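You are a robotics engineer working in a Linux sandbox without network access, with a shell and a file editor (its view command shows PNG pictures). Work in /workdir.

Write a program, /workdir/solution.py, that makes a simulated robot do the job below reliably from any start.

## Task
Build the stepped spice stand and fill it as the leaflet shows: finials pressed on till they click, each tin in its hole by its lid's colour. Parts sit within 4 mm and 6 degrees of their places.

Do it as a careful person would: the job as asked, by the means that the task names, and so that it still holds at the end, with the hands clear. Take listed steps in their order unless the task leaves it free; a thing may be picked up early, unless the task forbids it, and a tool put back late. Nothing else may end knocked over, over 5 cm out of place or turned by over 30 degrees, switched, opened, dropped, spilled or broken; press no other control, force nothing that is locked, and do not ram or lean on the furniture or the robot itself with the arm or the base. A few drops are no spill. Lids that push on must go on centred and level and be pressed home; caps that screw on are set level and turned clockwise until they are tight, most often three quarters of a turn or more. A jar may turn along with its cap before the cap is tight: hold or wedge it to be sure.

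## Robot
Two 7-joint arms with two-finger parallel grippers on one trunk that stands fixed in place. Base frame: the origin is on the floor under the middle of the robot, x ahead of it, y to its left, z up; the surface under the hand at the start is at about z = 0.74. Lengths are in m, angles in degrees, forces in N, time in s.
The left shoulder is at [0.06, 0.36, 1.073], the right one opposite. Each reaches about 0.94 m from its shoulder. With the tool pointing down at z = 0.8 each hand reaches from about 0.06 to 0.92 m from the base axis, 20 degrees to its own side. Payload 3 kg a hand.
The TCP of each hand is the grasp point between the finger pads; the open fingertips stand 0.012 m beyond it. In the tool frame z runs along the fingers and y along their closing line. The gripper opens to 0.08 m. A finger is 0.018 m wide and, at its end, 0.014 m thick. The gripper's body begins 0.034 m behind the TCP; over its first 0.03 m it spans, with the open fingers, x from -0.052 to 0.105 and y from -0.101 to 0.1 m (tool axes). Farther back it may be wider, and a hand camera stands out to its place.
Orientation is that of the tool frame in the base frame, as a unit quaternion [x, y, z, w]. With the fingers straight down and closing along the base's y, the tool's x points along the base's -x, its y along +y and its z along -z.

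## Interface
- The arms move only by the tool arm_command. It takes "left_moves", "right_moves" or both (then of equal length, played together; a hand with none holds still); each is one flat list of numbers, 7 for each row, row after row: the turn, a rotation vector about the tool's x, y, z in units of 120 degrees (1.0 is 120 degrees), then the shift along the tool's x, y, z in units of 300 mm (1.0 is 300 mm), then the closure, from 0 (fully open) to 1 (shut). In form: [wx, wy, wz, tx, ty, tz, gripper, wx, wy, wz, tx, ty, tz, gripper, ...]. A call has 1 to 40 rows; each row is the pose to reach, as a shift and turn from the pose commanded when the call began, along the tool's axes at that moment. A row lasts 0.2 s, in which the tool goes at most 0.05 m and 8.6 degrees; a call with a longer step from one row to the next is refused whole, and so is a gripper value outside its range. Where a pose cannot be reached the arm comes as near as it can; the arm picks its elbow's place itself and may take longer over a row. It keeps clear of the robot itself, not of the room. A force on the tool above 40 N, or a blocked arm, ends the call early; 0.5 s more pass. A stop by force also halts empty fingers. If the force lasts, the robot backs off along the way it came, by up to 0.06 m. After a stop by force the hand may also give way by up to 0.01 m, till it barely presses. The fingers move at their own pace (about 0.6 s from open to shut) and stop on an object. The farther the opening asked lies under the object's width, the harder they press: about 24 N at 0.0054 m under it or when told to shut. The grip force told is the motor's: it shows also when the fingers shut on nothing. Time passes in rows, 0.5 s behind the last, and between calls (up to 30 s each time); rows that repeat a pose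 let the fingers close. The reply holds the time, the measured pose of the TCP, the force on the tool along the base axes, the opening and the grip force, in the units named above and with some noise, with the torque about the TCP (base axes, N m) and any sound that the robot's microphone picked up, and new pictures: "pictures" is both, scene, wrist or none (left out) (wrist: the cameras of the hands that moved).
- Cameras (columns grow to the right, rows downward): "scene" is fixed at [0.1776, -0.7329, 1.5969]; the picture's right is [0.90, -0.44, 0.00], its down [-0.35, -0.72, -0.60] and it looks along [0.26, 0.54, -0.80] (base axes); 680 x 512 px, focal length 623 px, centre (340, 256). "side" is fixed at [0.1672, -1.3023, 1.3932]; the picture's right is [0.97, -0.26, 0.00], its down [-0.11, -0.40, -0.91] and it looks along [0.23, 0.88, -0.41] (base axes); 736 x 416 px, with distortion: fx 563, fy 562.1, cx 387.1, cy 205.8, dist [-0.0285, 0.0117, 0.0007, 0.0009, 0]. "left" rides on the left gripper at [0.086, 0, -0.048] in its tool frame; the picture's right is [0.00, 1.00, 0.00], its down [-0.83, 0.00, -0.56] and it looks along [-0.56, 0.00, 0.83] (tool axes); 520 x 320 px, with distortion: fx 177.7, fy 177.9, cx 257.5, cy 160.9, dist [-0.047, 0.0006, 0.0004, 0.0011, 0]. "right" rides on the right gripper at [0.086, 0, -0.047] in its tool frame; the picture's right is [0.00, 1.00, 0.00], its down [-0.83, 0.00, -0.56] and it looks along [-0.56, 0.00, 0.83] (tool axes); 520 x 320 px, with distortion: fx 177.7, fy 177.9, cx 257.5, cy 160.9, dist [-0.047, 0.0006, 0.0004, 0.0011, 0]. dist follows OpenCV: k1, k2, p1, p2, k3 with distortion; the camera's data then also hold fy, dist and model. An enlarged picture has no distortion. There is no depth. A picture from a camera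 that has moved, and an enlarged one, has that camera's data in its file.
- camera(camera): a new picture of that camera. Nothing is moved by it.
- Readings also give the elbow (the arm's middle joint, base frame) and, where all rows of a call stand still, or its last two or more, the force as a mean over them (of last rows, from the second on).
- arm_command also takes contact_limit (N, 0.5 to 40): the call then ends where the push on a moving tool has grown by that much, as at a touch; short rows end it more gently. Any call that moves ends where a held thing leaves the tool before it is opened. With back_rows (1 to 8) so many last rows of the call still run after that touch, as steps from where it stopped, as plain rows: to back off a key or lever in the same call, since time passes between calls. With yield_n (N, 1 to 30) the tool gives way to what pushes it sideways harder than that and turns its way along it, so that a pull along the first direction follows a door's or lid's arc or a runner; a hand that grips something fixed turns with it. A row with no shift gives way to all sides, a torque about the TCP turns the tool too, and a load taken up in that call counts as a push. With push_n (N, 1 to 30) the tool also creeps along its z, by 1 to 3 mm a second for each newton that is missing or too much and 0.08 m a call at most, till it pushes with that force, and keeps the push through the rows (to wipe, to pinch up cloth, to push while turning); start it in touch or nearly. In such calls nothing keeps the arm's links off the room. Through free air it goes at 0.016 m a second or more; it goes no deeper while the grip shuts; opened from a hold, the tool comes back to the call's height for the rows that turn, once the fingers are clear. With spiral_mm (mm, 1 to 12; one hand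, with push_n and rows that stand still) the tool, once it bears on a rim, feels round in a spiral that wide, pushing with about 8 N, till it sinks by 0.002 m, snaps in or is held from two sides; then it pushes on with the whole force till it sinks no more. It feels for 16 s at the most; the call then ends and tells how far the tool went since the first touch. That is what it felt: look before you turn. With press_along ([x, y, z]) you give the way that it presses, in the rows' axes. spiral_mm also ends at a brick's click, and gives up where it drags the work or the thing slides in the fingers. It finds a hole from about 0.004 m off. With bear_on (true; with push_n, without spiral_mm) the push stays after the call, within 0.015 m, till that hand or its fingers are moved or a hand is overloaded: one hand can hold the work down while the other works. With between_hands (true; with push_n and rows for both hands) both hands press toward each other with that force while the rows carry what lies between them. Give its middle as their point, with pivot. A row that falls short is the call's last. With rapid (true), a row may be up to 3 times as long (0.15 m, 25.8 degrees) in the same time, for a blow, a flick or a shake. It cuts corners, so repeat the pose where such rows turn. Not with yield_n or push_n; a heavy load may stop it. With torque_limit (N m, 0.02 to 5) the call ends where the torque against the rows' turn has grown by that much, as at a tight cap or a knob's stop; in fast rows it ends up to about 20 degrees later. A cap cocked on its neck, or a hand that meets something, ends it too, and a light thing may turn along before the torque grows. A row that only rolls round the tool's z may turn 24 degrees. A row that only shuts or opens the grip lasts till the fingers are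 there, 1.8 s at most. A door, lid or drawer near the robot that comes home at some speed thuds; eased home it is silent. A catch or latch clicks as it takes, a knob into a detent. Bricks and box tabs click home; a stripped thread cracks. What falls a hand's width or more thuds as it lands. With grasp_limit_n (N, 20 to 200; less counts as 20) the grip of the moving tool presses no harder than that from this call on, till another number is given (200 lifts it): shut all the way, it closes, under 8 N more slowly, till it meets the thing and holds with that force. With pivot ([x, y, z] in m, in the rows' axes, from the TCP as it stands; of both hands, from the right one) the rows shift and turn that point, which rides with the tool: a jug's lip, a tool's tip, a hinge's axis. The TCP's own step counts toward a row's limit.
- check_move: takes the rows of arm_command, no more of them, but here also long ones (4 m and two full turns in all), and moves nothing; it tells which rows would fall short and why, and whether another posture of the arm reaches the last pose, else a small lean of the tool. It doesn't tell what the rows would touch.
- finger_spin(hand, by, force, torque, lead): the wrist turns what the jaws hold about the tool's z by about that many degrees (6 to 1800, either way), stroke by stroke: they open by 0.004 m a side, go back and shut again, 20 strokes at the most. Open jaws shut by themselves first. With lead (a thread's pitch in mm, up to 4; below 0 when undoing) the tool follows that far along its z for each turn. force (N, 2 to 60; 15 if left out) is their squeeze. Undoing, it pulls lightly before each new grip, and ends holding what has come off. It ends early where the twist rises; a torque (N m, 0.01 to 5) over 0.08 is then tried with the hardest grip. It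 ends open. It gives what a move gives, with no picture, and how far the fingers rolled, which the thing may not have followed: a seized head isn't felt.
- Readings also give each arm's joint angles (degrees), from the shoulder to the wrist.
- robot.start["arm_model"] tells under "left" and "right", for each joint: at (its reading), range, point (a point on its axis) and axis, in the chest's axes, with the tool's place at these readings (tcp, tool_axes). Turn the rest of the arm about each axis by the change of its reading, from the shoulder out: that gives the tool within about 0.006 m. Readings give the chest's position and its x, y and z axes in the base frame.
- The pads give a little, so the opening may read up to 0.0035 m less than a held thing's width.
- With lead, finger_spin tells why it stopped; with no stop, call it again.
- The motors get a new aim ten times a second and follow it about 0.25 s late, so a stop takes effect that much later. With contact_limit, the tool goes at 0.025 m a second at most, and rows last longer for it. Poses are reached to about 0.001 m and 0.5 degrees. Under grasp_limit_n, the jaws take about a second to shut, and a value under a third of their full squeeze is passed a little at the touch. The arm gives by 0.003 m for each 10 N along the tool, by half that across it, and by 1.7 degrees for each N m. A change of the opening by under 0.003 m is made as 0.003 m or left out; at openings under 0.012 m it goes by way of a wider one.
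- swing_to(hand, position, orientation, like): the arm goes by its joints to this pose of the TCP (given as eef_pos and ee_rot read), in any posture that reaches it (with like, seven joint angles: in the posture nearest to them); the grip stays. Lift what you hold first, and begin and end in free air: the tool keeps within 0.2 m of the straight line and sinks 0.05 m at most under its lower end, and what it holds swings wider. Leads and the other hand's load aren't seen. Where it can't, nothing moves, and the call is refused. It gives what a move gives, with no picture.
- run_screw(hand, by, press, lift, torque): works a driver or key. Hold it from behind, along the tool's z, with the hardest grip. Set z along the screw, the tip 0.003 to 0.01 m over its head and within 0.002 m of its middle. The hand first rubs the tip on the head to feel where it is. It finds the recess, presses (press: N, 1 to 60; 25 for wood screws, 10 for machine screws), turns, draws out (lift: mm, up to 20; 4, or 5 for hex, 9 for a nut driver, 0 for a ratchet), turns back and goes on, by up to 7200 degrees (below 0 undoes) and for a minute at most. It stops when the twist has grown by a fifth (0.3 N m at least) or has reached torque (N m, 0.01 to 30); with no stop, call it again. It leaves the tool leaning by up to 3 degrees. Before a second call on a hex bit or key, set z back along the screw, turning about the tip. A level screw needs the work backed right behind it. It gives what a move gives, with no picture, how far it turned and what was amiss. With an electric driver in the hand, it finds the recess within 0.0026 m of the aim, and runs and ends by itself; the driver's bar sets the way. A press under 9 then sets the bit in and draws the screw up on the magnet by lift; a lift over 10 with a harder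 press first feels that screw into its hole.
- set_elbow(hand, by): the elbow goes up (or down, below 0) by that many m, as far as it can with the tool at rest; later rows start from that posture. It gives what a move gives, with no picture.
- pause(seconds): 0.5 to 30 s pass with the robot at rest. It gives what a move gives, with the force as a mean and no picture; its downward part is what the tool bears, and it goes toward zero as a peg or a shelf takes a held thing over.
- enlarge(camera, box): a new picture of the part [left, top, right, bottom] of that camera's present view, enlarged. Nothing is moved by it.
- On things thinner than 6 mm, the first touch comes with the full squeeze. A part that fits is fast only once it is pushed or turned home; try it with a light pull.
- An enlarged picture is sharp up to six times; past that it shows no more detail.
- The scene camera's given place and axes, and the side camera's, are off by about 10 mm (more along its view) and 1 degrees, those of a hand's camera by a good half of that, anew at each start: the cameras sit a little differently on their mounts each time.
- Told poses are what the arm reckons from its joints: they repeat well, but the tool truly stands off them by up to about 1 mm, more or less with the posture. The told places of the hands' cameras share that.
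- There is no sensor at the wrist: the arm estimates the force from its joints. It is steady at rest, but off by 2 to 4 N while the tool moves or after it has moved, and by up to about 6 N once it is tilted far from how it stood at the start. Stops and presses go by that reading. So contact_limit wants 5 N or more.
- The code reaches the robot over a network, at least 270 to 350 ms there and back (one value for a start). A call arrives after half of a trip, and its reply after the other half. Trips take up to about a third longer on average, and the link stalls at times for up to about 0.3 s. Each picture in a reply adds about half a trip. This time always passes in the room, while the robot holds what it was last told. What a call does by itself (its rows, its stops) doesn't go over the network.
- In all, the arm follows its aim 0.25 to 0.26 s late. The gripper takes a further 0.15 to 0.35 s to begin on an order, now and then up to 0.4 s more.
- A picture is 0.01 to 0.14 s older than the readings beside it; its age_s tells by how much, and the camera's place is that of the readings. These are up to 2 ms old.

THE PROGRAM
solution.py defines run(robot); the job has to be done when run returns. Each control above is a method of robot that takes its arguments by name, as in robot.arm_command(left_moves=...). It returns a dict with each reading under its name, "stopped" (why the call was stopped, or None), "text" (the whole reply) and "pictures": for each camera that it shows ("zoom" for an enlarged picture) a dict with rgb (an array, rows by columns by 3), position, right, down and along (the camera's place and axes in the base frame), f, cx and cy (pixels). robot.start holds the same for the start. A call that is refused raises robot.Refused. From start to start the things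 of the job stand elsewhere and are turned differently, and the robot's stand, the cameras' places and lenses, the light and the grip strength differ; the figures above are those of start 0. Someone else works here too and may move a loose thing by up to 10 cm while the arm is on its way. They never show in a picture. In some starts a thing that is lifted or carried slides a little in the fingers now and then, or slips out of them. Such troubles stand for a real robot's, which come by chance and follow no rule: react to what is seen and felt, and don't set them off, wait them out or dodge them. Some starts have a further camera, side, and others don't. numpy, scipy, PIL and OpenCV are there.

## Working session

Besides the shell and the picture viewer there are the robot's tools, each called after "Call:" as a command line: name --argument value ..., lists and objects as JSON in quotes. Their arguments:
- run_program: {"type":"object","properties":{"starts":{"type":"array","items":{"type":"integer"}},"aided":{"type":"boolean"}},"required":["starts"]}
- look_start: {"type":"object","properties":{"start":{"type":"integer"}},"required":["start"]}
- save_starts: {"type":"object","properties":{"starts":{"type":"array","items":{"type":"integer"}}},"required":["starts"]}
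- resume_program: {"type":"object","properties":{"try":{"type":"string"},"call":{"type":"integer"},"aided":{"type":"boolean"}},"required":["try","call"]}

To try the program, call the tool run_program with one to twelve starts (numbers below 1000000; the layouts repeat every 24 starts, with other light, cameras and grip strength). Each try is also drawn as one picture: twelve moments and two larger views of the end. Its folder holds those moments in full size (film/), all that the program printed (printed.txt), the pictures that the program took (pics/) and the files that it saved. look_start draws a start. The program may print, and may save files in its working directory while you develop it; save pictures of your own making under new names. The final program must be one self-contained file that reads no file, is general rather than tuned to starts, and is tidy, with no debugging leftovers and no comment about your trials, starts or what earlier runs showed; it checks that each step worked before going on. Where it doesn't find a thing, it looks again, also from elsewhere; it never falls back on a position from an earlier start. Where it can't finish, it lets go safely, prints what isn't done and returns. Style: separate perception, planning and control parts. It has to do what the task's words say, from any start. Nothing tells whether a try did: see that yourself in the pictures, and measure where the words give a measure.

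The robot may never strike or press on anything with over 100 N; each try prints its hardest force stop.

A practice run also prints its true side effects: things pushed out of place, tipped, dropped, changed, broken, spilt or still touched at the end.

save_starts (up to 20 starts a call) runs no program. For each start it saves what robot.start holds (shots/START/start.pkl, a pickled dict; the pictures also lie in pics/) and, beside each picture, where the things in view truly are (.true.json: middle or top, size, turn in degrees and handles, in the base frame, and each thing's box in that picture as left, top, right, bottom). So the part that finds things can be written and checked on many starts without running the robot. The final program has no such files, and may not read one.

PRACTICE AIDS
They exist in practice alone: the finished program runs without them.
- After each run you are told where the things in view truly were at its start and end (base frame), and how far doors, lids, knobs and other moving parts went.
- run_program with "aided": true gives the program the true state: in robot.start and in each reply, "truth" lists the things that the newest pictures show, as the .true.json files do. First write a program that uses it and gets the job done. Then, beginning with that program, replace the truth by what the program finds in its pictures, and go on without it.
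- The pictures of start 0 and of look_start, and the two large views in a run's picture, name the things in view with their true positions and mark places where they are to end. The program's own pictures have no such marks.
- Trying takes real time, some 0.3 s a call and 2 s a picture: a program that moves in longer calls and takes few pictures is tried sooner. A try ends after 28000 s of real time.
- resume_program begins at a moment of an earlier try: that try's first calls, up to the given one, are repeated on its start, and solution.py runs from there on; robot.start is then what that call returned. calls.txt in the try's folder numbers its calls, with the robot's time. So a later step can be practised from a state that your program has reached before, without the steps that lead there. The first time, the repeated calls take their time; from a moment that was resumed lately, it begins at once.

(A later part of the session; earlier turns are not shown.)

```bash
cd /workdir; cat dev/src/50_control.py; cat dev/src/40_planning.py
```

```text
# ======================================================================================
# Control: one hand and its camera
# ======================================================================================

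class Trouble(Exception):
    """A step did not work; `place` is where to look for what went wrong."""

    def __init__(self, text, place=None):
        super().__init__(text)
        self.place = place


@dataclass
class Load:
    """A held thing, its pose in the tool frame and its width between the pads."""
    thing: Thing
    pose: np.ndarray
    width: float


class Aim:
    """The pose last commanded, from which all moves count.

    No reading tells it and every landing scatters round it, so a Kalman filter estimates it from the landings.
    """
    SCATTER = np.diag(1 / stiffness((0.4, 0.4, 0.5, 0.25, 0.25, 0.25)))

    def __init__(self, pose):
        self.pose, self.doubt = pose, 9 * self.SCATTER

    def move_to(self, pose):
        carry = np.eye(6)
        carry[:3, 3:] = np.cross(place_of(pose) - place_of(self.pose), np.eye(3))
        self.pose, self.doubt = pose, carry @ self.doubt @ carry.T + 0.03 * self.SCATTER

    def learn(self, landing):
        miss = np.r_[place_of(landing) - place_of(self.pose), np.radians(turn_vector(landing @ inverse(self.pose)))]
        gain = self.doubt @ np.linalg.inv(self.doubt + self.SCATTER)
        step = small_motion(gain @ miss)
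        self.pose = frame(place_of(self.pose) + place_of(step), step[:3, :3] @ self.pose[:3, :3])
        self.doubt = self.doubt - gain @ self.doubt


class Hand:
    """One arm with its gripper and camera."""

    FULL_OPENING, ROWS = 0.08, 20

    def __init__(self, robot, name):
        self.robot, self.name, self.arm = robot, name, Arm(name, robot.start["chest position"])
        self.load, self.closure, self.clicked = None, 0.0, False
        self.read(robot.start)
        self.aim, self.lens = Aim(self.pose), robot.start["pictures"][name]
        self.eye = Eye(inverse(self.pose) @ camera_pose(self.lens))

    def read(self, reply):
        self.pose = frame(reply[f"{self.name}_eef_pos"], Rotation.from_quat(reply[f"{self.name}_ee_rot"]).as_matrix())
        self.opening = reply[f"{self.name}_gripper_width"]
        if self.load:
            self.load.thing.pose = self.pose @ self.load.pose

    def follow(self, poses, **options):
        """Pass through the poses, a row each. Returns the last reply; it tells if the way was cut short."""
        for first in range(0, len(poses), self.ROWS):
            part = poses[first:first + self.ROWS]
            steps = [inverse(self.aim.pose) @ pose for pose in part]
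            rows = [float(n) for step in steps for n in (*turn_vector(step) / 120, *place_of(step) / 0.3, self.closure)]
            reply = self.robot.arm_command(**{f"{self.name}_moves": rows}, **options)
            self.read(reply)
            self.clicked |= any(sound in str(reply.get("heard", "")) for sound in ("snap", "click"))
            self.aim.move_to(part[-1])
            distance, angle = pose_gap(self.pose, part[-1])
            if reply["stopped"] or "push_n" in options or distance > 8 * MM or angle > 4:
                self.aim = Aim(self.pose)
                break
        if self.load and self.opening < self.load.width - 6 * MM:
            raise Trouble(f"the {self.load.thing.name} slipped out of the fingers", self.load.thing.middle)
        return reply

    def travel(self, corners, stride=45 * MM):
        """Move through free air, along straight lines between the corners."""
        poses = [self.aim.pose]
        for corner in corners:
            poses += self.arm.way(poses[-1], corner, min(stride, 35 * MM) if self.load else stride, 8)
        reply = self.follow(poses[1:] + poses[-1:])
        distance, angle = pose_gap(self.pose, corners[-1])
        if reply["stopped"] or distance > 8 * MM or angle > 4:
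            raise Trouble(f"the {self.name} hand didn't get through: {reply['stopped'] or 'out of reach'}", place_of(self.pose))
        self.aim.learn(self.pose)

    def creep(self, corners, stride, limit):
        """Move slowly along straight lines between the corners, and stop at a push of `limit`."""
        poses = [self.aim.pose]
        for corner in corners:
            poses += self.arm.way(poses[-1], corner, stride, 2)
        return self.follow(poses[1:], contact_limit=limit)

    def feel_in(self):
        """Push lightly and, if the held part doesn't sink, feel round for the hole that it has just missed."""
        height = self.pose[2, 3]
        self.follow([self.aim.pose] * 4, push_n=8)
        if self.pose[2, 3] > height - 3 * MM:
            self.follow([self.aim.pose] * 3, push_n=9, spiral_mm=3)

    def set_opening(self, width):
        self.closure = float(np.clip(1 - width / self.FULL_OPENING, 0, 1))
        self.follow([self.aim.pose] * 2)

    def look(self, points):
        """An enlarged picture of the part of the camera's view in which the points lie."""
        local = transform(inverse(self.pose @ self.eye.mount @ self.eye.correction), points)
        slopes = local[:, :2] / np.maximum(local[:, 2:], 0.01)
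        r = np.minimum(norm(slopes), 2.2)[:, None]
        k1, k2 = self.lens["dist"][:2]
        pixels = unit(slopes) * r * (1 + k1 * r ** 2 + k2 * r ** 4) * self.lens["f"] + (self.lens["cx"], self.lens["cy"])
        size = np.array(self.lens["rgb"].shape[1::-1])
        low = np.clip(pixels.min(axis=0), 0, size - 20)
        high = np.clip(pixels.max(axis=0), low + 20, size)
        picture = self.robot.enlarge(camera=self.name, box=[int(n) for n in (*low, *high)])["pictures"]["zoom"]
        view = View(picture, self.eye, self.opening)
        if self.load:
            self.load.thing.pose = view.tool @ self.load.pose
        return view

    def stance_to_see(self, camera, heading, tilt):
        """The tool pose that puts the camera at a point, or as near to it as the arm reaches."""
        pose = tool_pose((0, 0, 0), heading, tilt)
        pose = frame(camera - place_of(pose @ self.eye.mount)) @ pose
        while self.arm.stretch(pose) > 0.68:
            pose = shift(*0.01 * unit(self.arm.shoulder - place_of(pose))[:2]) @ pose
        return pose


# ======================================================================================
# Planning: the stand's places, grips, clearance and routes
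# ======================================================================================

@dataclass(eq=False)
class Seat:
    """A part's place in the stand.

    entry: how far above that place the part meets its guide; fall: how far above it the part may be let go;
    guides: the seats whose parts guide it, each with the point where; thing: the part, once it sits there.
    """
    name: str
    shape: Shape
    point: tuple
    entry: float
    fall: float = 0.0
    guides: tuple = ()
    colour: str = ""
    thing: Thing = None

    @property
    def pose(self):
        return frame(np.array(self.point) * MM)

    def goal(self, plinth):
        """Where the part has to go, by the poses in which its guides truly stand."""
        if not self.guides:
            return plinth.pose @ self.pose
        planned = np.array([point for _, point in self.guides]) * MM
        found = np.array([transform(inverse(plinth.pose) @ seat.facing(plinth) @ inverse(seat.pose), point)
                          for (seat, _), point in zip(self.guides, planned)])
        skew = wrap(bearing(found[-1] - found[0]) - bearing(planned[-1] - planned[0]))
        return plinth.pose @ self.pose @ shift(*(found - planned).mean(axis=0)[:2]) @ turn(z=skew)

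    def holds(self, thing, plinth):
        goal = self.goal(plinth)
        distance, angle = pose_gap(nearest_alike(thing.pose, self.shape, goal), goal)
        return distance < 3 * MM and angle < 4

    def facing(self, plinth):
        """The seated part's pose, of all that look alike the one that faces as the plinth does."""
        return nearest_alike(self.thing.pose, self.shape, plinth.pose)


def nearest_alike(pose, shape, model):
    """`pose`, turned about its own z as near to `model` as the shape's symmetry allows."""
    twist = heading_of(inverse(pose) @ model)
    return pose @ turn(z=twist - wrap(twist, shape.period) if shape.period else twist)


def stand_seats(colours):
    """All places in the leaflet's order; `colours` are the lids' of the back row and then of the front row."""
    ends = {"left": SLOT_Y, "right": -SLOT_Y}
    rows = {"front": (-ROW_X, SLOT_FLOOR + LOW_STEP, PLINTH_TOP), "back": (ROW_X, SLOT_FLOOR + HIGH_STEP, PLINTH_TOP + RISER_HEIGHT)}
    sides = {end: Seat(f"{end} side", SIDE, (0, y, SLOT_FLOOR), (PLINTH_TOP - SLOT_FLOOR) * MM) for end, y in ends.items()}
    riser = Seat("riser", RISER, (ROW_X, 0, PLINTH_TOP), RISER_PIN * MM)
    pins = {(row, end): (sides[end], (x, y, z + SIDE_PIN)) for row, (x, z, _) in rows.items() for end, y in ends.items()}
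    rails = {row: Seat(f"{row} rail", RAIL, (x, 0, z), SIDE_PIN * MM, 6 * MM, tuple(pins[row, end] for end in ends))
             for row, (x, z, _) in rows.items()}
    finials = [Seat(f"{row} {end} finial", FINIAL, (x, y, z + RAIL_HEIGHT), (SIDE_PIN - RAIL_HEIGHT) * MM, 0, (pins[row, end],))
               for row, (x, z, _) in rows.items() for end, y in ends.items()]
    tins = []
    for (row, y), colour in zip(product(("back", "front"), HOLE_YS), colours):
        x, z, floor = rows[row]
        tins.append(Seat(f"{colour} tin", TIN, (x, y, floor), (z + RAIL_HEIGHT - floor) * MM, 12 * MM,
                         ((rails[row], (x, y, z + RAIL_HEIGHT)),), colour))
    return [*sides.values(), riser, *rails.values(), *finials, *tins]


@dataclass(eq=False)
class Grip:
    """The tool's pose in a thing's frame, the width between the pads, and how wide they open to come and go."""
    pose: np.ndarray
    width: float
    wide: float
    cost: float

    @property
    def leans(self):
        return lean_of(self.pose @ FINGERS_DOWN) > 1

    @classmethod
    def at(cls, point, heading, width, gap, cost=0.0, tilt=0.0):
        return cls(tool_pose(np.array(point) * MM, heading, tilt), width * MM, (width + 2 * gap) * MM, cost)


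# A rail is taken through two of its holes. The leaning grips are for things that lie.
GRIPS = {
    SIDE: [Grip.at((12, 0, 66), 0, 16, 6), Grip.at((12, 0, 66), 180, 16, 6, 1)]
    + [Grip.at((31, -8 * way, 58), 90 * way, 62, 6, 2, -45) for way in (1, -1)],
    RISER: [Grip.at((0, 0, 23), 90, 56, 7)],
    RAIL: [Grip.at((0, y, 14.2), 0, 66, 6, abs(y) / 25) for y in (0, -51, 51)],
    FINIAL: [Grip.at((0, 0, FINIAL_BALL + 3), 0, 18.9, 6), Grip.at((-6.5, 0, FINIAL_BALL), 0, 18.9, 6, 2, -45)],
    TIN: [Grip.at((0, 0, 68), 0, 36.6, 6), Grip.at((0, 0, 77), 0, 36.6, 6, 0.5), Grip.at((0, 0, 65), 0, 36.6, 6, 2, -45)],
}
RELEASE_GAP = 3 * MM


class Arm:
    """What one arm can reach, and how its wrist winds on the way."""

    def __init__(self, name, chest):
        side = 1 if name == "left" else -1
        self.name, self.side, self.shoulder = name, side, np.array(chest) + (0.06, 0.36 * side, 0)

    def stretch(self, pose):
        """How far the wrist stands from the shoulder."""
        wrist = place_of(pose) - 0.207 * pose[:3, 2] - self.shoulder
        along = wrist @ pose[:3, 2]
        return np.hypot(np.sqrt(wrist @ wrist - along ** 2) - 0.088, along)

    def winding(self, pose):
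        """How far the last joint stands from the middle of its range."""
        return wrap(heading_of(pose @ FINGERS_DOWN) - bearing(place_of(pose) - self.shoulder) + 45 * self.side)

    def effort(self, pose):
        """How awkward a pose is; infinite if it is out of reach. A leaning wrist takes over some of the winding."""
        lean = lean_of(pose @ FINGERS_DOWN)
        if self.stretch(pose) > 0.70 or abs(self.winding(pose)) > 140 + 0.6 * lean or lean > 52:
            return np.inf
        return (self.winding(pose) / 130) ** 2 + max(0.0, self.stretch(pose) - 0.66) / 0.02 + 8 * abs(pose[2, 1])

    def way(self, start, end, stride, twist):
        """Poses from start to end in steps no longer than these, never through the stop of the last joint."""
        def numbers(pose):
            heading = self.winding(pose) + bearing(place_of(pose) - self.shoulder) - 45 * self.side
            return np.r_[place_of(pose), turn_vector(swing(UP, -pose[:3, 2]))[:2], heading]

        a, b = numbers(start), numbers(end)
        count = 1 + int(max(norm((b - a)[:3]) / stride, norm((b - a)[3:]) / twist))
        return [frame(n[:3]) @ turn(n[3], n[4]) @ turn(z=n[5]) @ FINGERS_DOWN for n in np.linspace(a, b, count + 1)[1:]]


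class Clearance:
    """How far a hand, and what it carries, stays from the things and the ground."""

    def __init__(self, scene, *apart):
        self.scene = scene
        self.clouds = [(cloud, cloud.min(axis=0), cloud.max(axis=0)) for cloud in (thing.surface for thing in scene.others(*apart))]

    def from_things(self, body, within=13 * MM):
        corners = transform(body.pose, body.shape.box_corners)
        low, high = corners.min(axis=0) - within, corners.max(axis=0) + within
        clouds = [cloud[cloud[:, 2] > low[2]] for cloud, start, end in self.clouds if (start < high).all() and (end > low).all()]
        local = transform(inverse(body.pose), np.vstack([np.empty((0, 3))] + clouds))
        near = local[((local > body.shape.low - within) & (local < body.shape.high + within)).all(axis=1)]
        return body.shape.distance(near).min(initial=within)

    def from_ground(self, body):
        corners = transform(body.pose, body.shape.box_corners)
        on_mat = self.scene.inside_mat(corners) > -5 * MM if self.scene.mat else True
        return (corners[:, 2] - np.where(on_mat, MAT_Z, TABLE_Z)).min()

    def cost(self, arm, tool, opening):
        """What speaks against the hand standing there; infinite if it can't."""
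        hand, effort = gripper(tool, opening), arm.effort(tool)
        if effort == np.inf or self.from_ground(hand) < -MM:
            return np.inf
        gap = self.from_things(hand)
        return effort + 3 * max(0.0, 1 - gap / (8 * MM)) ** 2 if gap > 1.2 * MM else np.inf

    def route(self, arm, start, end, opening, load=None):
        """Corners of a way from start to end: up, across at the lowest height that is free, and down."""
        def at_height(pose, z):
            return shift(z=max(0.0, z - pose[2, 3])) @ pose

        def blocked(tool):
            bodies = [gripper(tool, opening)] + ([Thing(load.thing.shape, tool @ load.pose)] if load else [])
            return any(min(self.from_things(body), self.from_ground(body)) < 12 * MM for body in bodies)

        way = [start] + arm.way(start, end, 15 * MM, 8)
        if not any(blocked(pose) for pose in way):
            return [end]
        height = min(start[2, 3], end[2, 3])
        for pose in way:
            while height < 1.12 and blocked(frame((*place_of(pose)[:2], height), pose[:3, :3])):
                height += 6 * MM
        return [at_height(start, height), at_height(end, height), end]


def alike_turns(shape):
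    return [turn(z=angle) for angle in range(0, 360, shape.period or 15)]


def best_stance(clearance, arm, pose, shape, hold, opening, fall=0.0):
    """The cheapest tool pose, with its cost, that holds a thing as `hold` at `pose` or at most `fall` above it."""
    options = []
    for spin in alike_turns(shape):
        for rise in np.arange(0, fall + 0.1 * MM, 2 * MM):
            tool = shift(z=rise) @ pose @ spin @ hold
            cost = clearance.cost(arm, tool, opening)
            options.append((cost + rise / (5 * MM), tool, rise))
            if cost < arm.effort(tool) + 0.5 or arm.effort(tool) == np.inf:
                break
    return min(options, key=lambda option: option[0])


@dataclass
class Transfer:
    """How an arm takes a thing, and where its tool stands to set it down."""
    cost: float
    arm: Arm
    thing: Thing
    grip: Grip
    take: np.ndarray
    leave: np.ndarray


def plan_transfer(scene, arms, thing, goal, fall, grips, qualms):
    """The best way to bring a thing to a goal in one of the grips, or None; `qualms` adds to their costs."""
    clearance, plans = Clearance(scene, thing), []
    for arm, grip in product(arms, grips):
        base = grip.cost + qualms(arm, grip)
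        if not plans or base < min(plan.cost for plan in plans):
            cost, take, _ = best_stance(clearance, arm, thing.pose, thing.shape, grip.pose, grip.wide)
            if cost < np.inf:
                more, leave, _ = best_stance(clearance, arm, goal, thing.shape, grip.pose, grip.width + 2 * RELEASE_GAP, fall)
                plans.append(Transfer(base + cost + more + arm.stretch(take), arm, thing, grip, take, leave))
    return cheapest(plans)


def cheapest(plans):
    return min((plan for plan in plans if plan and plan.cost < np.inf), key=lambda plan: plan.cost, default=None)


def free_spots(scene, thing, near):
    """Upright poses for a thing on free parts of the mat, those nearest to a point first."""
    reach = norm(thing.shape.high[:2])
    taken = np.vstack([other.surface[::3, :2] for other in scene.others(thing)])
    spans = [np.arange(-half, half, 15 * MM) for half in scene.mat.shape.high[:2]]
    spots = transform(scene.mat.pose, [(x, y, 0) for x, y in product(*spans)])
    spots = [spot for spot in spots[scene.inside_mat(spots) > reach] if norm(taken - spot[:2]).min() > reach + 8 * MM]
    heading = turn(z=heading_of(scene.stand[0].pose))
    return [frame(spot) @ heading for spot in sorted(spots, key=lambda spot: norm(spot[:2] - near[:2]))]
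```

```bash
cd /workdir; cat dev/src/00_geometry.py dev/src/10_models.py
```

```text
"""Build the stepped spice stand and fill it as its leaflet shows.

The file has six parts: geometry, models of the things, perception, planning, control and the job.
Poses are 4 x 4 matrices in the base frame; lengths are in metres and angles in degrees.
"""
from dataclasses import dataclass, field
from functools import cache, cached_property
from itertools import product

import cv2
import numpy as np
from scipy.optimize import linear_sum_assignment
from scipy.spatial.transform import Rotation

# ======================================================================================
# Geometry
# ======================================================================================

MM = 0.001
UP = np.array([0.0, 0.0, 1.0])


def frame(position=(0, 0, 0), rotation=None):
    pose = np.eye(4)
    pose[:3, 3] = position
    if rotation is not None:
        pose[:3, :3] = rotation
    return pose


def shift(x=0.0, y=0.0, z=0.0):
    return frame((x, y, z))


def turn(x=0.0, y=0.0, z=0.0):
    """The pose that turns by the rotation vector (x, y, z)."""
    return frame(rotation=Rotation.from_rotvec([x, y, z], degrees=True).as_matrix())


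def inverse(pose):
    return frame(-pose[:3, :3].T @ pose[:3, 3], pose[:3, :3].T)


def transform(pose, points):
    return np.asarray(points) @ pose[:3, :3].T + pose[:3, 3]


def place_of(pose):
    return pose[:3, 3]


def turn_vector(pose):
    return Rotation.from_matrix(pose[:3, :3]).as_rotvec(degrees=True)


def norm(vectors):
    return np.linalg.norm(vectors, axis=-1)


def unit(vectors):
    return vectors / np.maximum(norm(vectors), 1e-12)[..., None]


def wrap(angle, period=360.0):
    return (angle + period / 2) % period - period / 2


def bearing(vector):
    return float(np.degrees(np.arctan2(vector[1], vector[0])))


def angle_between(a, b):
    return float(np.degrees(np.arccos(np.clip(unit(a) @ unit(b), -1, 1))))


def swing(a, b):
    """The least turn that takes direction a to direction b."""
    return turn(*unit(np.cross(a, b)) * angle_between(a, b))


def lean_of(pose):
    return angle_between(pose[:3, 2], UP)


def heading_of(pose):
    """The turn about the vertical that remains once the pose is set level."""
    return bearing((swing(pose[:3, 2], UP) @ pose)[:3, 0])


def pose_gap(a, b):
    """Distance and angle between two poses."""
    return norm(place_of(a) - place_of(b)), norm(turn_vector(inverse(a) @ b))


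FINGERS_DOWN = turn(y=180)


def tool_pose(position, heading, tilt=0.0):
    """Fingers down, the hand's camera looking towards `heading`; `tilt` raises the camera's side."""
    return frame(position) @ turn(z=heading) @ turn(y=tilt) @ FINGERS_DOWN


# ======================================================================================
# Models of the things (their figures in millimetres)
# ======================================================================================

def spaced(low, high, step):
    """The middles of equal pieces of a span, none longer than `step`."""
    count = max(1, int(np.ceil((high - low) / step)))
    return low + (np.arange(count) + 0.5) * (high - low) / count


def outline(x0, x1, y0, y1, z):
    corners = [(x0, y0, z), (x1, y0, z), (x1, y1, z), (x0, y1, z)]
    return list(zip(corners, corners[1:] + corners[:1]))


def box_edges(x0, x1, y0, y1, z0, z1):
    uprights = [((x, y, z0), (x, y, z1)) for x in (x0, x1) for y in (y0, y1)]
    return outline(x0, x1, y0, y1, z0) + outline(x0, x1, y0, y1, z1) + uprights


class Shape:
    """A rigid thing: the solids that it fills and the edges that a camera sees on it.

    boxes: (x0, x1, y0, y1, z0, z1); rods and bores: upright (x, y, radius, z0, z1);
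    balls: (z, radius); lines: pairs of points; rings: level circles (x, y, z, radius).
    `period` is the turn about z after which it looks the same, 0 for a round thing.
    `skin` names its colour, which it has all over or within the box `patch`.
    """

    def __init__(self, name, skin, period, boxes=(), rods=(), balls=(), bores=(), lines=(), rings=(), step=4.0,
                 patch=(-999, 999) * 3):
        self.name, self.skin, self.period, self.step = name, skin, period, step * MM
        self.boxes, self.rods, self.balls, self.bores, self.lines, self.rings, self.patch = (
            np.array(items, float) * MM for items in (boxes, rods, balls, bores, lines, rings, patch))
        ends = [(b[0::2], b[1::2]) for b in self.boxes]
        ends += [((x - r, y - r, z0), (x + r, y + r, z1)) for x, y, r, z0, z1 in self.rods]
        ends += [((-r, -r, z - r), (r, r, z + r)) for z, r in self.balls]
        self.low, self.high = np.min(ends, axis=(0, 1)), np.max(ends, axis=(0, 1))
        self.middle = (self.low + self.high) / 2
        self.radius = norm(self.high - self.low) / 2
        self.corners = np.array(list(product(*zip(self.low, self.high))))
        self.box_corners = np.array([corner for low, high in ends for corner in product(*zip(low, high))])

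    @cached_property
    def creases(self):
        """Points and directions along the edges that don't depend on the viewpoint."""
        points, ways = [np.empty((0, 3))], [np.empty((0, 3))]
        for a, b in self.lines:
            along = spaced(0, norm(b - a), self.step)[:, None]
            points.append(a + along * unit(b - a))
            ways.append(np.tile(unit(b - a), (len(along), 1)))
        for x, y, z, r in self.rings:
            t = spaced(0, 2 * np.pi, min(self.step / r, 0.5))
            points.append(np.c_[x + r * np.cos(t), y + r * np.sin(t), np.full(len(t), z)])
            ways.append(np.c_[-np.sin(t), np.cos(t), 0 * t])
        return np.vstack(points), np.vstack(ways)

    def contour(self, eye):
        """Points and directions along all edges and outlines as seen from `eye`, hidden or not."""
        points, ways = [self.creases[0]], [self.creases[1]]
        for x, y, r, z0, z1 in self.rods:
            offset = eye[:2] - (x, y)
            if norm(offset) > 1.5 * r:
                z = spaced(z0, z1, min(self.step, 2.5 * MM))
                for t in np.radians(bearing(offset)) + np.arccos(r / norm(offset)) * np.array([1, -1]):
                    points.append(np.c_[0 * z + x + r * np.cos(t), 0 * z + y + r * np.sin(t), z])
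                    ways.append(np.tile(UP, (len(z), 1)))
        for z, r in self.balls:
            sight = eye - z * UP
            near = min(r / norm(sight), 0.9)
            a = unit(np.cross(sight, [0.3, 0.9, 0.1]))
            b = np.cross(unit(sight), a)
            t = spaced(0, 2 * np.pi, self.step / r)[:, None]
            rim = z * UP + r * near * unit(sight) + r * np.sqrt(1 - near ** 2) * (np.cos(t) * a + np.sin(t) * b)
            free = ~self.hides(rim, 2 * rim - eye, 0.3 * MM)
            points.append(rim[free])
            ways.append((np.cos(t) * b - np.sin(t) * a)[free])
        return np.vstack(points), np.vstack(ways)

    @cached_property
    def surface(self):
        """Points spread over the outside."""
        step, points = 1.5 * self.step, []
        for box in self.boxes:
            spans = [spaced(box[2 * i], box[2 * i + 1], step) for i in range(3)]
            for i in range(3):
                points += product(*spans[:i], box[2 * i:2 * i + 2], *spans[i + 1:])
        for x, y, r, z0, z1 in self.rods:
            circle = [(np.cos(t), np.sin(t)) for t in spaced(0, 2 * np.pi, min(step / r, 1.0))]
            points += [(x + r * c, y + r * s, z) for c, s in circle for z in spaced(z0, z1, step)]
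            points += [(x + k * r * c, y + k * r * s, z) for c, s in circle for k in (0.4, 0.8) for z in (z0, z1)]
        for z, r in self.balls:
            points += list(z * UP + r * unit(np.array(list(product(spaced(-1, 1, 0.5), repeat=3)))))
        points = np.array(points)
        return points[np.abs(self.distance(points)) < 0.2 * MM]

    @cached_property
    def skin_points(self):
        points = self.surface[((self.surface >= self.patch[0::2]) & (self.surface <= self.patch[1::2])).all(axis=1)]
        return np.random.default_rng(0).permutation(points)[:300]

    def distance(self, points):
        """Signed distance of points from the solid, below zero inside."""
        def outside(excess):
            return norm(np.maximum(excess, 0)) + np.minimum(excess.max(axis=1), 0)

        def from_rod(x, y, r, z0, z1):
            return outside(np.c_[norm(points[:, :2] - (x, y)) - r, np.maximum(z0 - points[:, 2], points[:, 2] - z1)])

        gaps = [outside(np.maximum(box[0::2] - points, points - box[1::2])) for box in self.boxes]
        gaps += [from_rod(*rod) for rod in self.rods]
        gaps += [norm(points - z * UP) - r for z, r in self.balls]
        return np.max([np.min(gaps, axis=0)] + [-from_rod(*bore) for bore in self.bores], axis=0)

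    def hides(self, points, eye, shrink):
        """Which points lie behind the solid, taken `shrink` smaller all round, as seen from `eye`."""
        rays = eye - points + 1e-12
        hidden = np.zeros(len(points), bool)

        def crosses(enter, leave):
            return (enter < leave) & (leave > 0) & (enter < 1)

        def through_round(offset, ray, r):
            a, b = (ray * ray).sum(axis=1), (offset * ray).sum(axis=1)
            root = np.sqrt(np.maximum(b * b - a * ((offset * offset).sum(axis=1) - r * r), 0))
            return (-b - root) / a, (-b + root) / a

        for box in self.boxes:
            t0, t1 = (box[0::2] + shrink - points) / rays, (box[1::2] - shrink - points) / rays
            hidden |= crosses(np.minimum(t0, t1).max(axis=1), np.maximum(t0, t1).min(axis=1))
        for x, y, r, z0, z1 in self.rods:
            enter, leave = through_round(points[:, :2] - (x, y), rays[:, :2], r - shrink)
            t0, t1 = (z0 + shrink - points[:, 2]) / rays[:, 2], (z1 - shrink - points[:, 2]) / rays[:, 2]
            hidden |= crosses(np.maximum(enter, np.minimum(t0, t1)), np.minimum(leave, np.maximum(t0, t1)))
        for z, r in self.balls:
            hidden |= crosses(*through_round(points - z * UP, rays, r - shrink))
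        return hidden


# The stand's frame: origin under the plinth's middle, x towards the high step, y along the rails.
PLINTH_TOP, SLOT_FLOOR, SLOT_Y, ROW_X, RISER_PIN_Y, RISER_PIN = 20, 8, 137, 31, 76.5, 14
LOW_STEP, HIGH_STEP, SIDE_PIN, RISER_HEIGHT, RAIL_HEIGHT, TIN_HEIGHT = 42, 77, 18, 35, 9, 80
HOLE_YS = (102, 51, 0, -51, -102)
FINIAL_BALL, FINIAL_HEIGHT, TIN_RADIUS = 14, 23.5, 18.3
TABLE_Z, MAT_Z, FINGERTIPS = 0.740, 0.752, 0.012

PLINTH = Shape(
    "plinth", "wood", 360,
    boxes=[(-75, 75, -160, 160, 0, PLINTH_TOP)],
    rods=[(ROW_X, y, 4, PLINTH_TOP, PLINTH_TOP + RISER_PIN) for y in (-RISER_PIN_Y, RISER_PIN_Y)],
    lines=box_edges(-75, 75, -160, 160, 0, PLINTH_TOP)
    + [line for y in (-SLOT_Y, SLOT_Y) for line in outline(-62.8, 62.8, y - 8.8, y + 8.8, PLINTH_TOP)],
    rings=[(ROW_X, y, PLINTH_TOP + RISER_PIN - 0.3, 3.8) for y in (-RISER_PIN_Y, RISER_PIN_Y)], step=5)

SIDE = Shape(
    "stepped side", "wood", 360,
    boxes=[(-62, 62, -8, 8, 0, LOW_STEP), (0, 62, -8, 8, 0, HIGH_STEP)],
    rods=[(-ROW_X, 0, 4, LOW_STEP, LOW_STEP + SIDE_PIN), (ROW_X, 0, 4, HIGH_STEP, HIGH_STEP + SIDE_PIN)],
    lines=outline(-61.8, 61.8, -8, 8, 0) + outline(-61.8, 0, -8, 8, LOW_STEP) + outline(0, 61.8, -8, 8, HIGH_STEP)
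    + [((x, y, z0), (x, y, z1)) for y in (-8, 8)
       for x, z0, z1 in ((-61.8, 0, LOW_STEP), (0, LOW_STEP, HIGH_STEP), (61.8, 0, HIGH_STEP))],
    rings=[(-ROW_X, 0, LOW_STEP + SIDE_PIN - 0.4, 3.9), (ROW_X, 0, HIGH_STEP + SIDE_PIN - 0.4, 3.9)], step=3)

RISER = Shape(
    "riser block", "wood", 180,
    boxes=[(-28, 28, -126, 126, 0, RISER_HEIGHT)],
    bores=[(0, y, 4.6, -20, 60) for y in (-RISER_PIN_Y, RISER_PIN_Y)],
    lines=box_edges(-28, 28, -126, 126, 0, RISER_HEIGHT),
    rings=[(0, y, z, 4.6) for y in (-RISER_PIN_Y, RISER_PIN_Y) for z in (0, RISER_HEIGHT)])

RAIL_HOLES = [(y, 19) for y in HOLE_YS] + [(-SLOT_Y, 4.55), (SLOT_Y, 4.55)]
RAIL = Shape(
    "holed rail", "wood", 180,
    boxes=[(-28, 28, -149, 149, 0, RAIL_HEIGHT)],
    bores=[(0, y, r, -30, 40) for y, r in RAIL_HOLES],
    lines=box_edges(-28, 28, -149, 149, 0, RAIL_HEIGHT),
    rings=[(0, y, z, r) for y, r in RAIL_HOLES for z in (0, RAIL_HEIGHT)])

FINIAL = Shape(
    "finial", "dark wood", 0,
    rods=[(0, 0, 8.7, 0, 10)], balls=[(FINIAL_BALL, 9.5)], rings=[(0, 0, 0, 8.7)], step=1.5,
    patch=(-10, 10, -10, 10, 19, 30))

TIN = Shape(
    "tin", "label", 0,
    rods=[(0, 0, 18.2, 0, TIN_HEIGHT)],
    rings=[(0, 0, 0.2, 17.95), (0, 0, 79.8, 18.05)] + [(0, 0, z, TIN_RADIUS) for z in (12.6, 17.5, 54.5, 62.6, 65.7)],
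    step=3, patch=(-20, 20, -20, 20, 19, 53))

# The leaflet's frame lies in the middle of its picture of the stand from above, which is drawn to this scale.
DRAWN = 0.457
LEAFLET = Shape(
    "leaflet", "wood", 360,
    boxes=[(-48, 249, -109, 311, -7, 0)],
    lines=outline(*DRAWN * np.array([-75, 75, -160, 160]), 0),
    rings=[(DRAWN * x, DRAWN * y, 0, DRAWN * TIN_RADIUS) for x in (-ROW_X, ROW_X) for y in HOLE_YS],
    step=4, patch=(-32, 32, -71, 71, -1, 1))


@dataclass(eq=False)
class Thing:
    shape: Shape
    pose: np.ndarray
    colour: str = ""

    @property
    def name(self):
        return f"{self.colour} {self.shape.name}".strip()

    @property
    def middle(self):
        return transform(self.pose, self.shape.middle)

    @property
    def corners(self):
        return transform(self.pose, self.shape.corners)

    @property
    def surface(self):
        return transform(self.pose, self.shape.surface)

    def distance(self, points):
        return self.shape.distance(transform(inverse(self.pose), points))

    def hides(self, points, eye, shrink):
        back = inverse(self.pose)
        return self.shape.hides(transform(back, points), transform(back, eye), shrink)


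@cache
def gripper_shape(opening_mm, whole):
    """The hand in its tool frame: body and fingers and, if `whole`, also plug, camera and wrist."""
    boxes = [(-22, 22, -103, 103, -45, -34), (-31, 31, -104, 104, -125, -45)]
    if whole:
        boxes += [(-55, -30, -17, 17, -100, -40), (68, 110, -16, 16, -82, -36), (30, 70, -8, 8, -105, -70),
                  (-48, 48, -48, 48, -230, -105)]
    for x, inner, outer, z0, z1 in ((9, 0, 15, -6, 12), (10, 0, 20, -12, -6), (12, 8, 27, -34, -12)):
        a, b = opening_mm / 2 + inner, opening_mm / 2 + outer
        boxes += [(-x, x, a, b, z0, z1), (-x, x, -b, -a, z0, z1)]
    return Shape("gripper", "", 360, boxes=boxes)


def gripper(pose, opening, whole=True):
    return Thing(gripper_shape(round(opening / MM), whole), pose)
```

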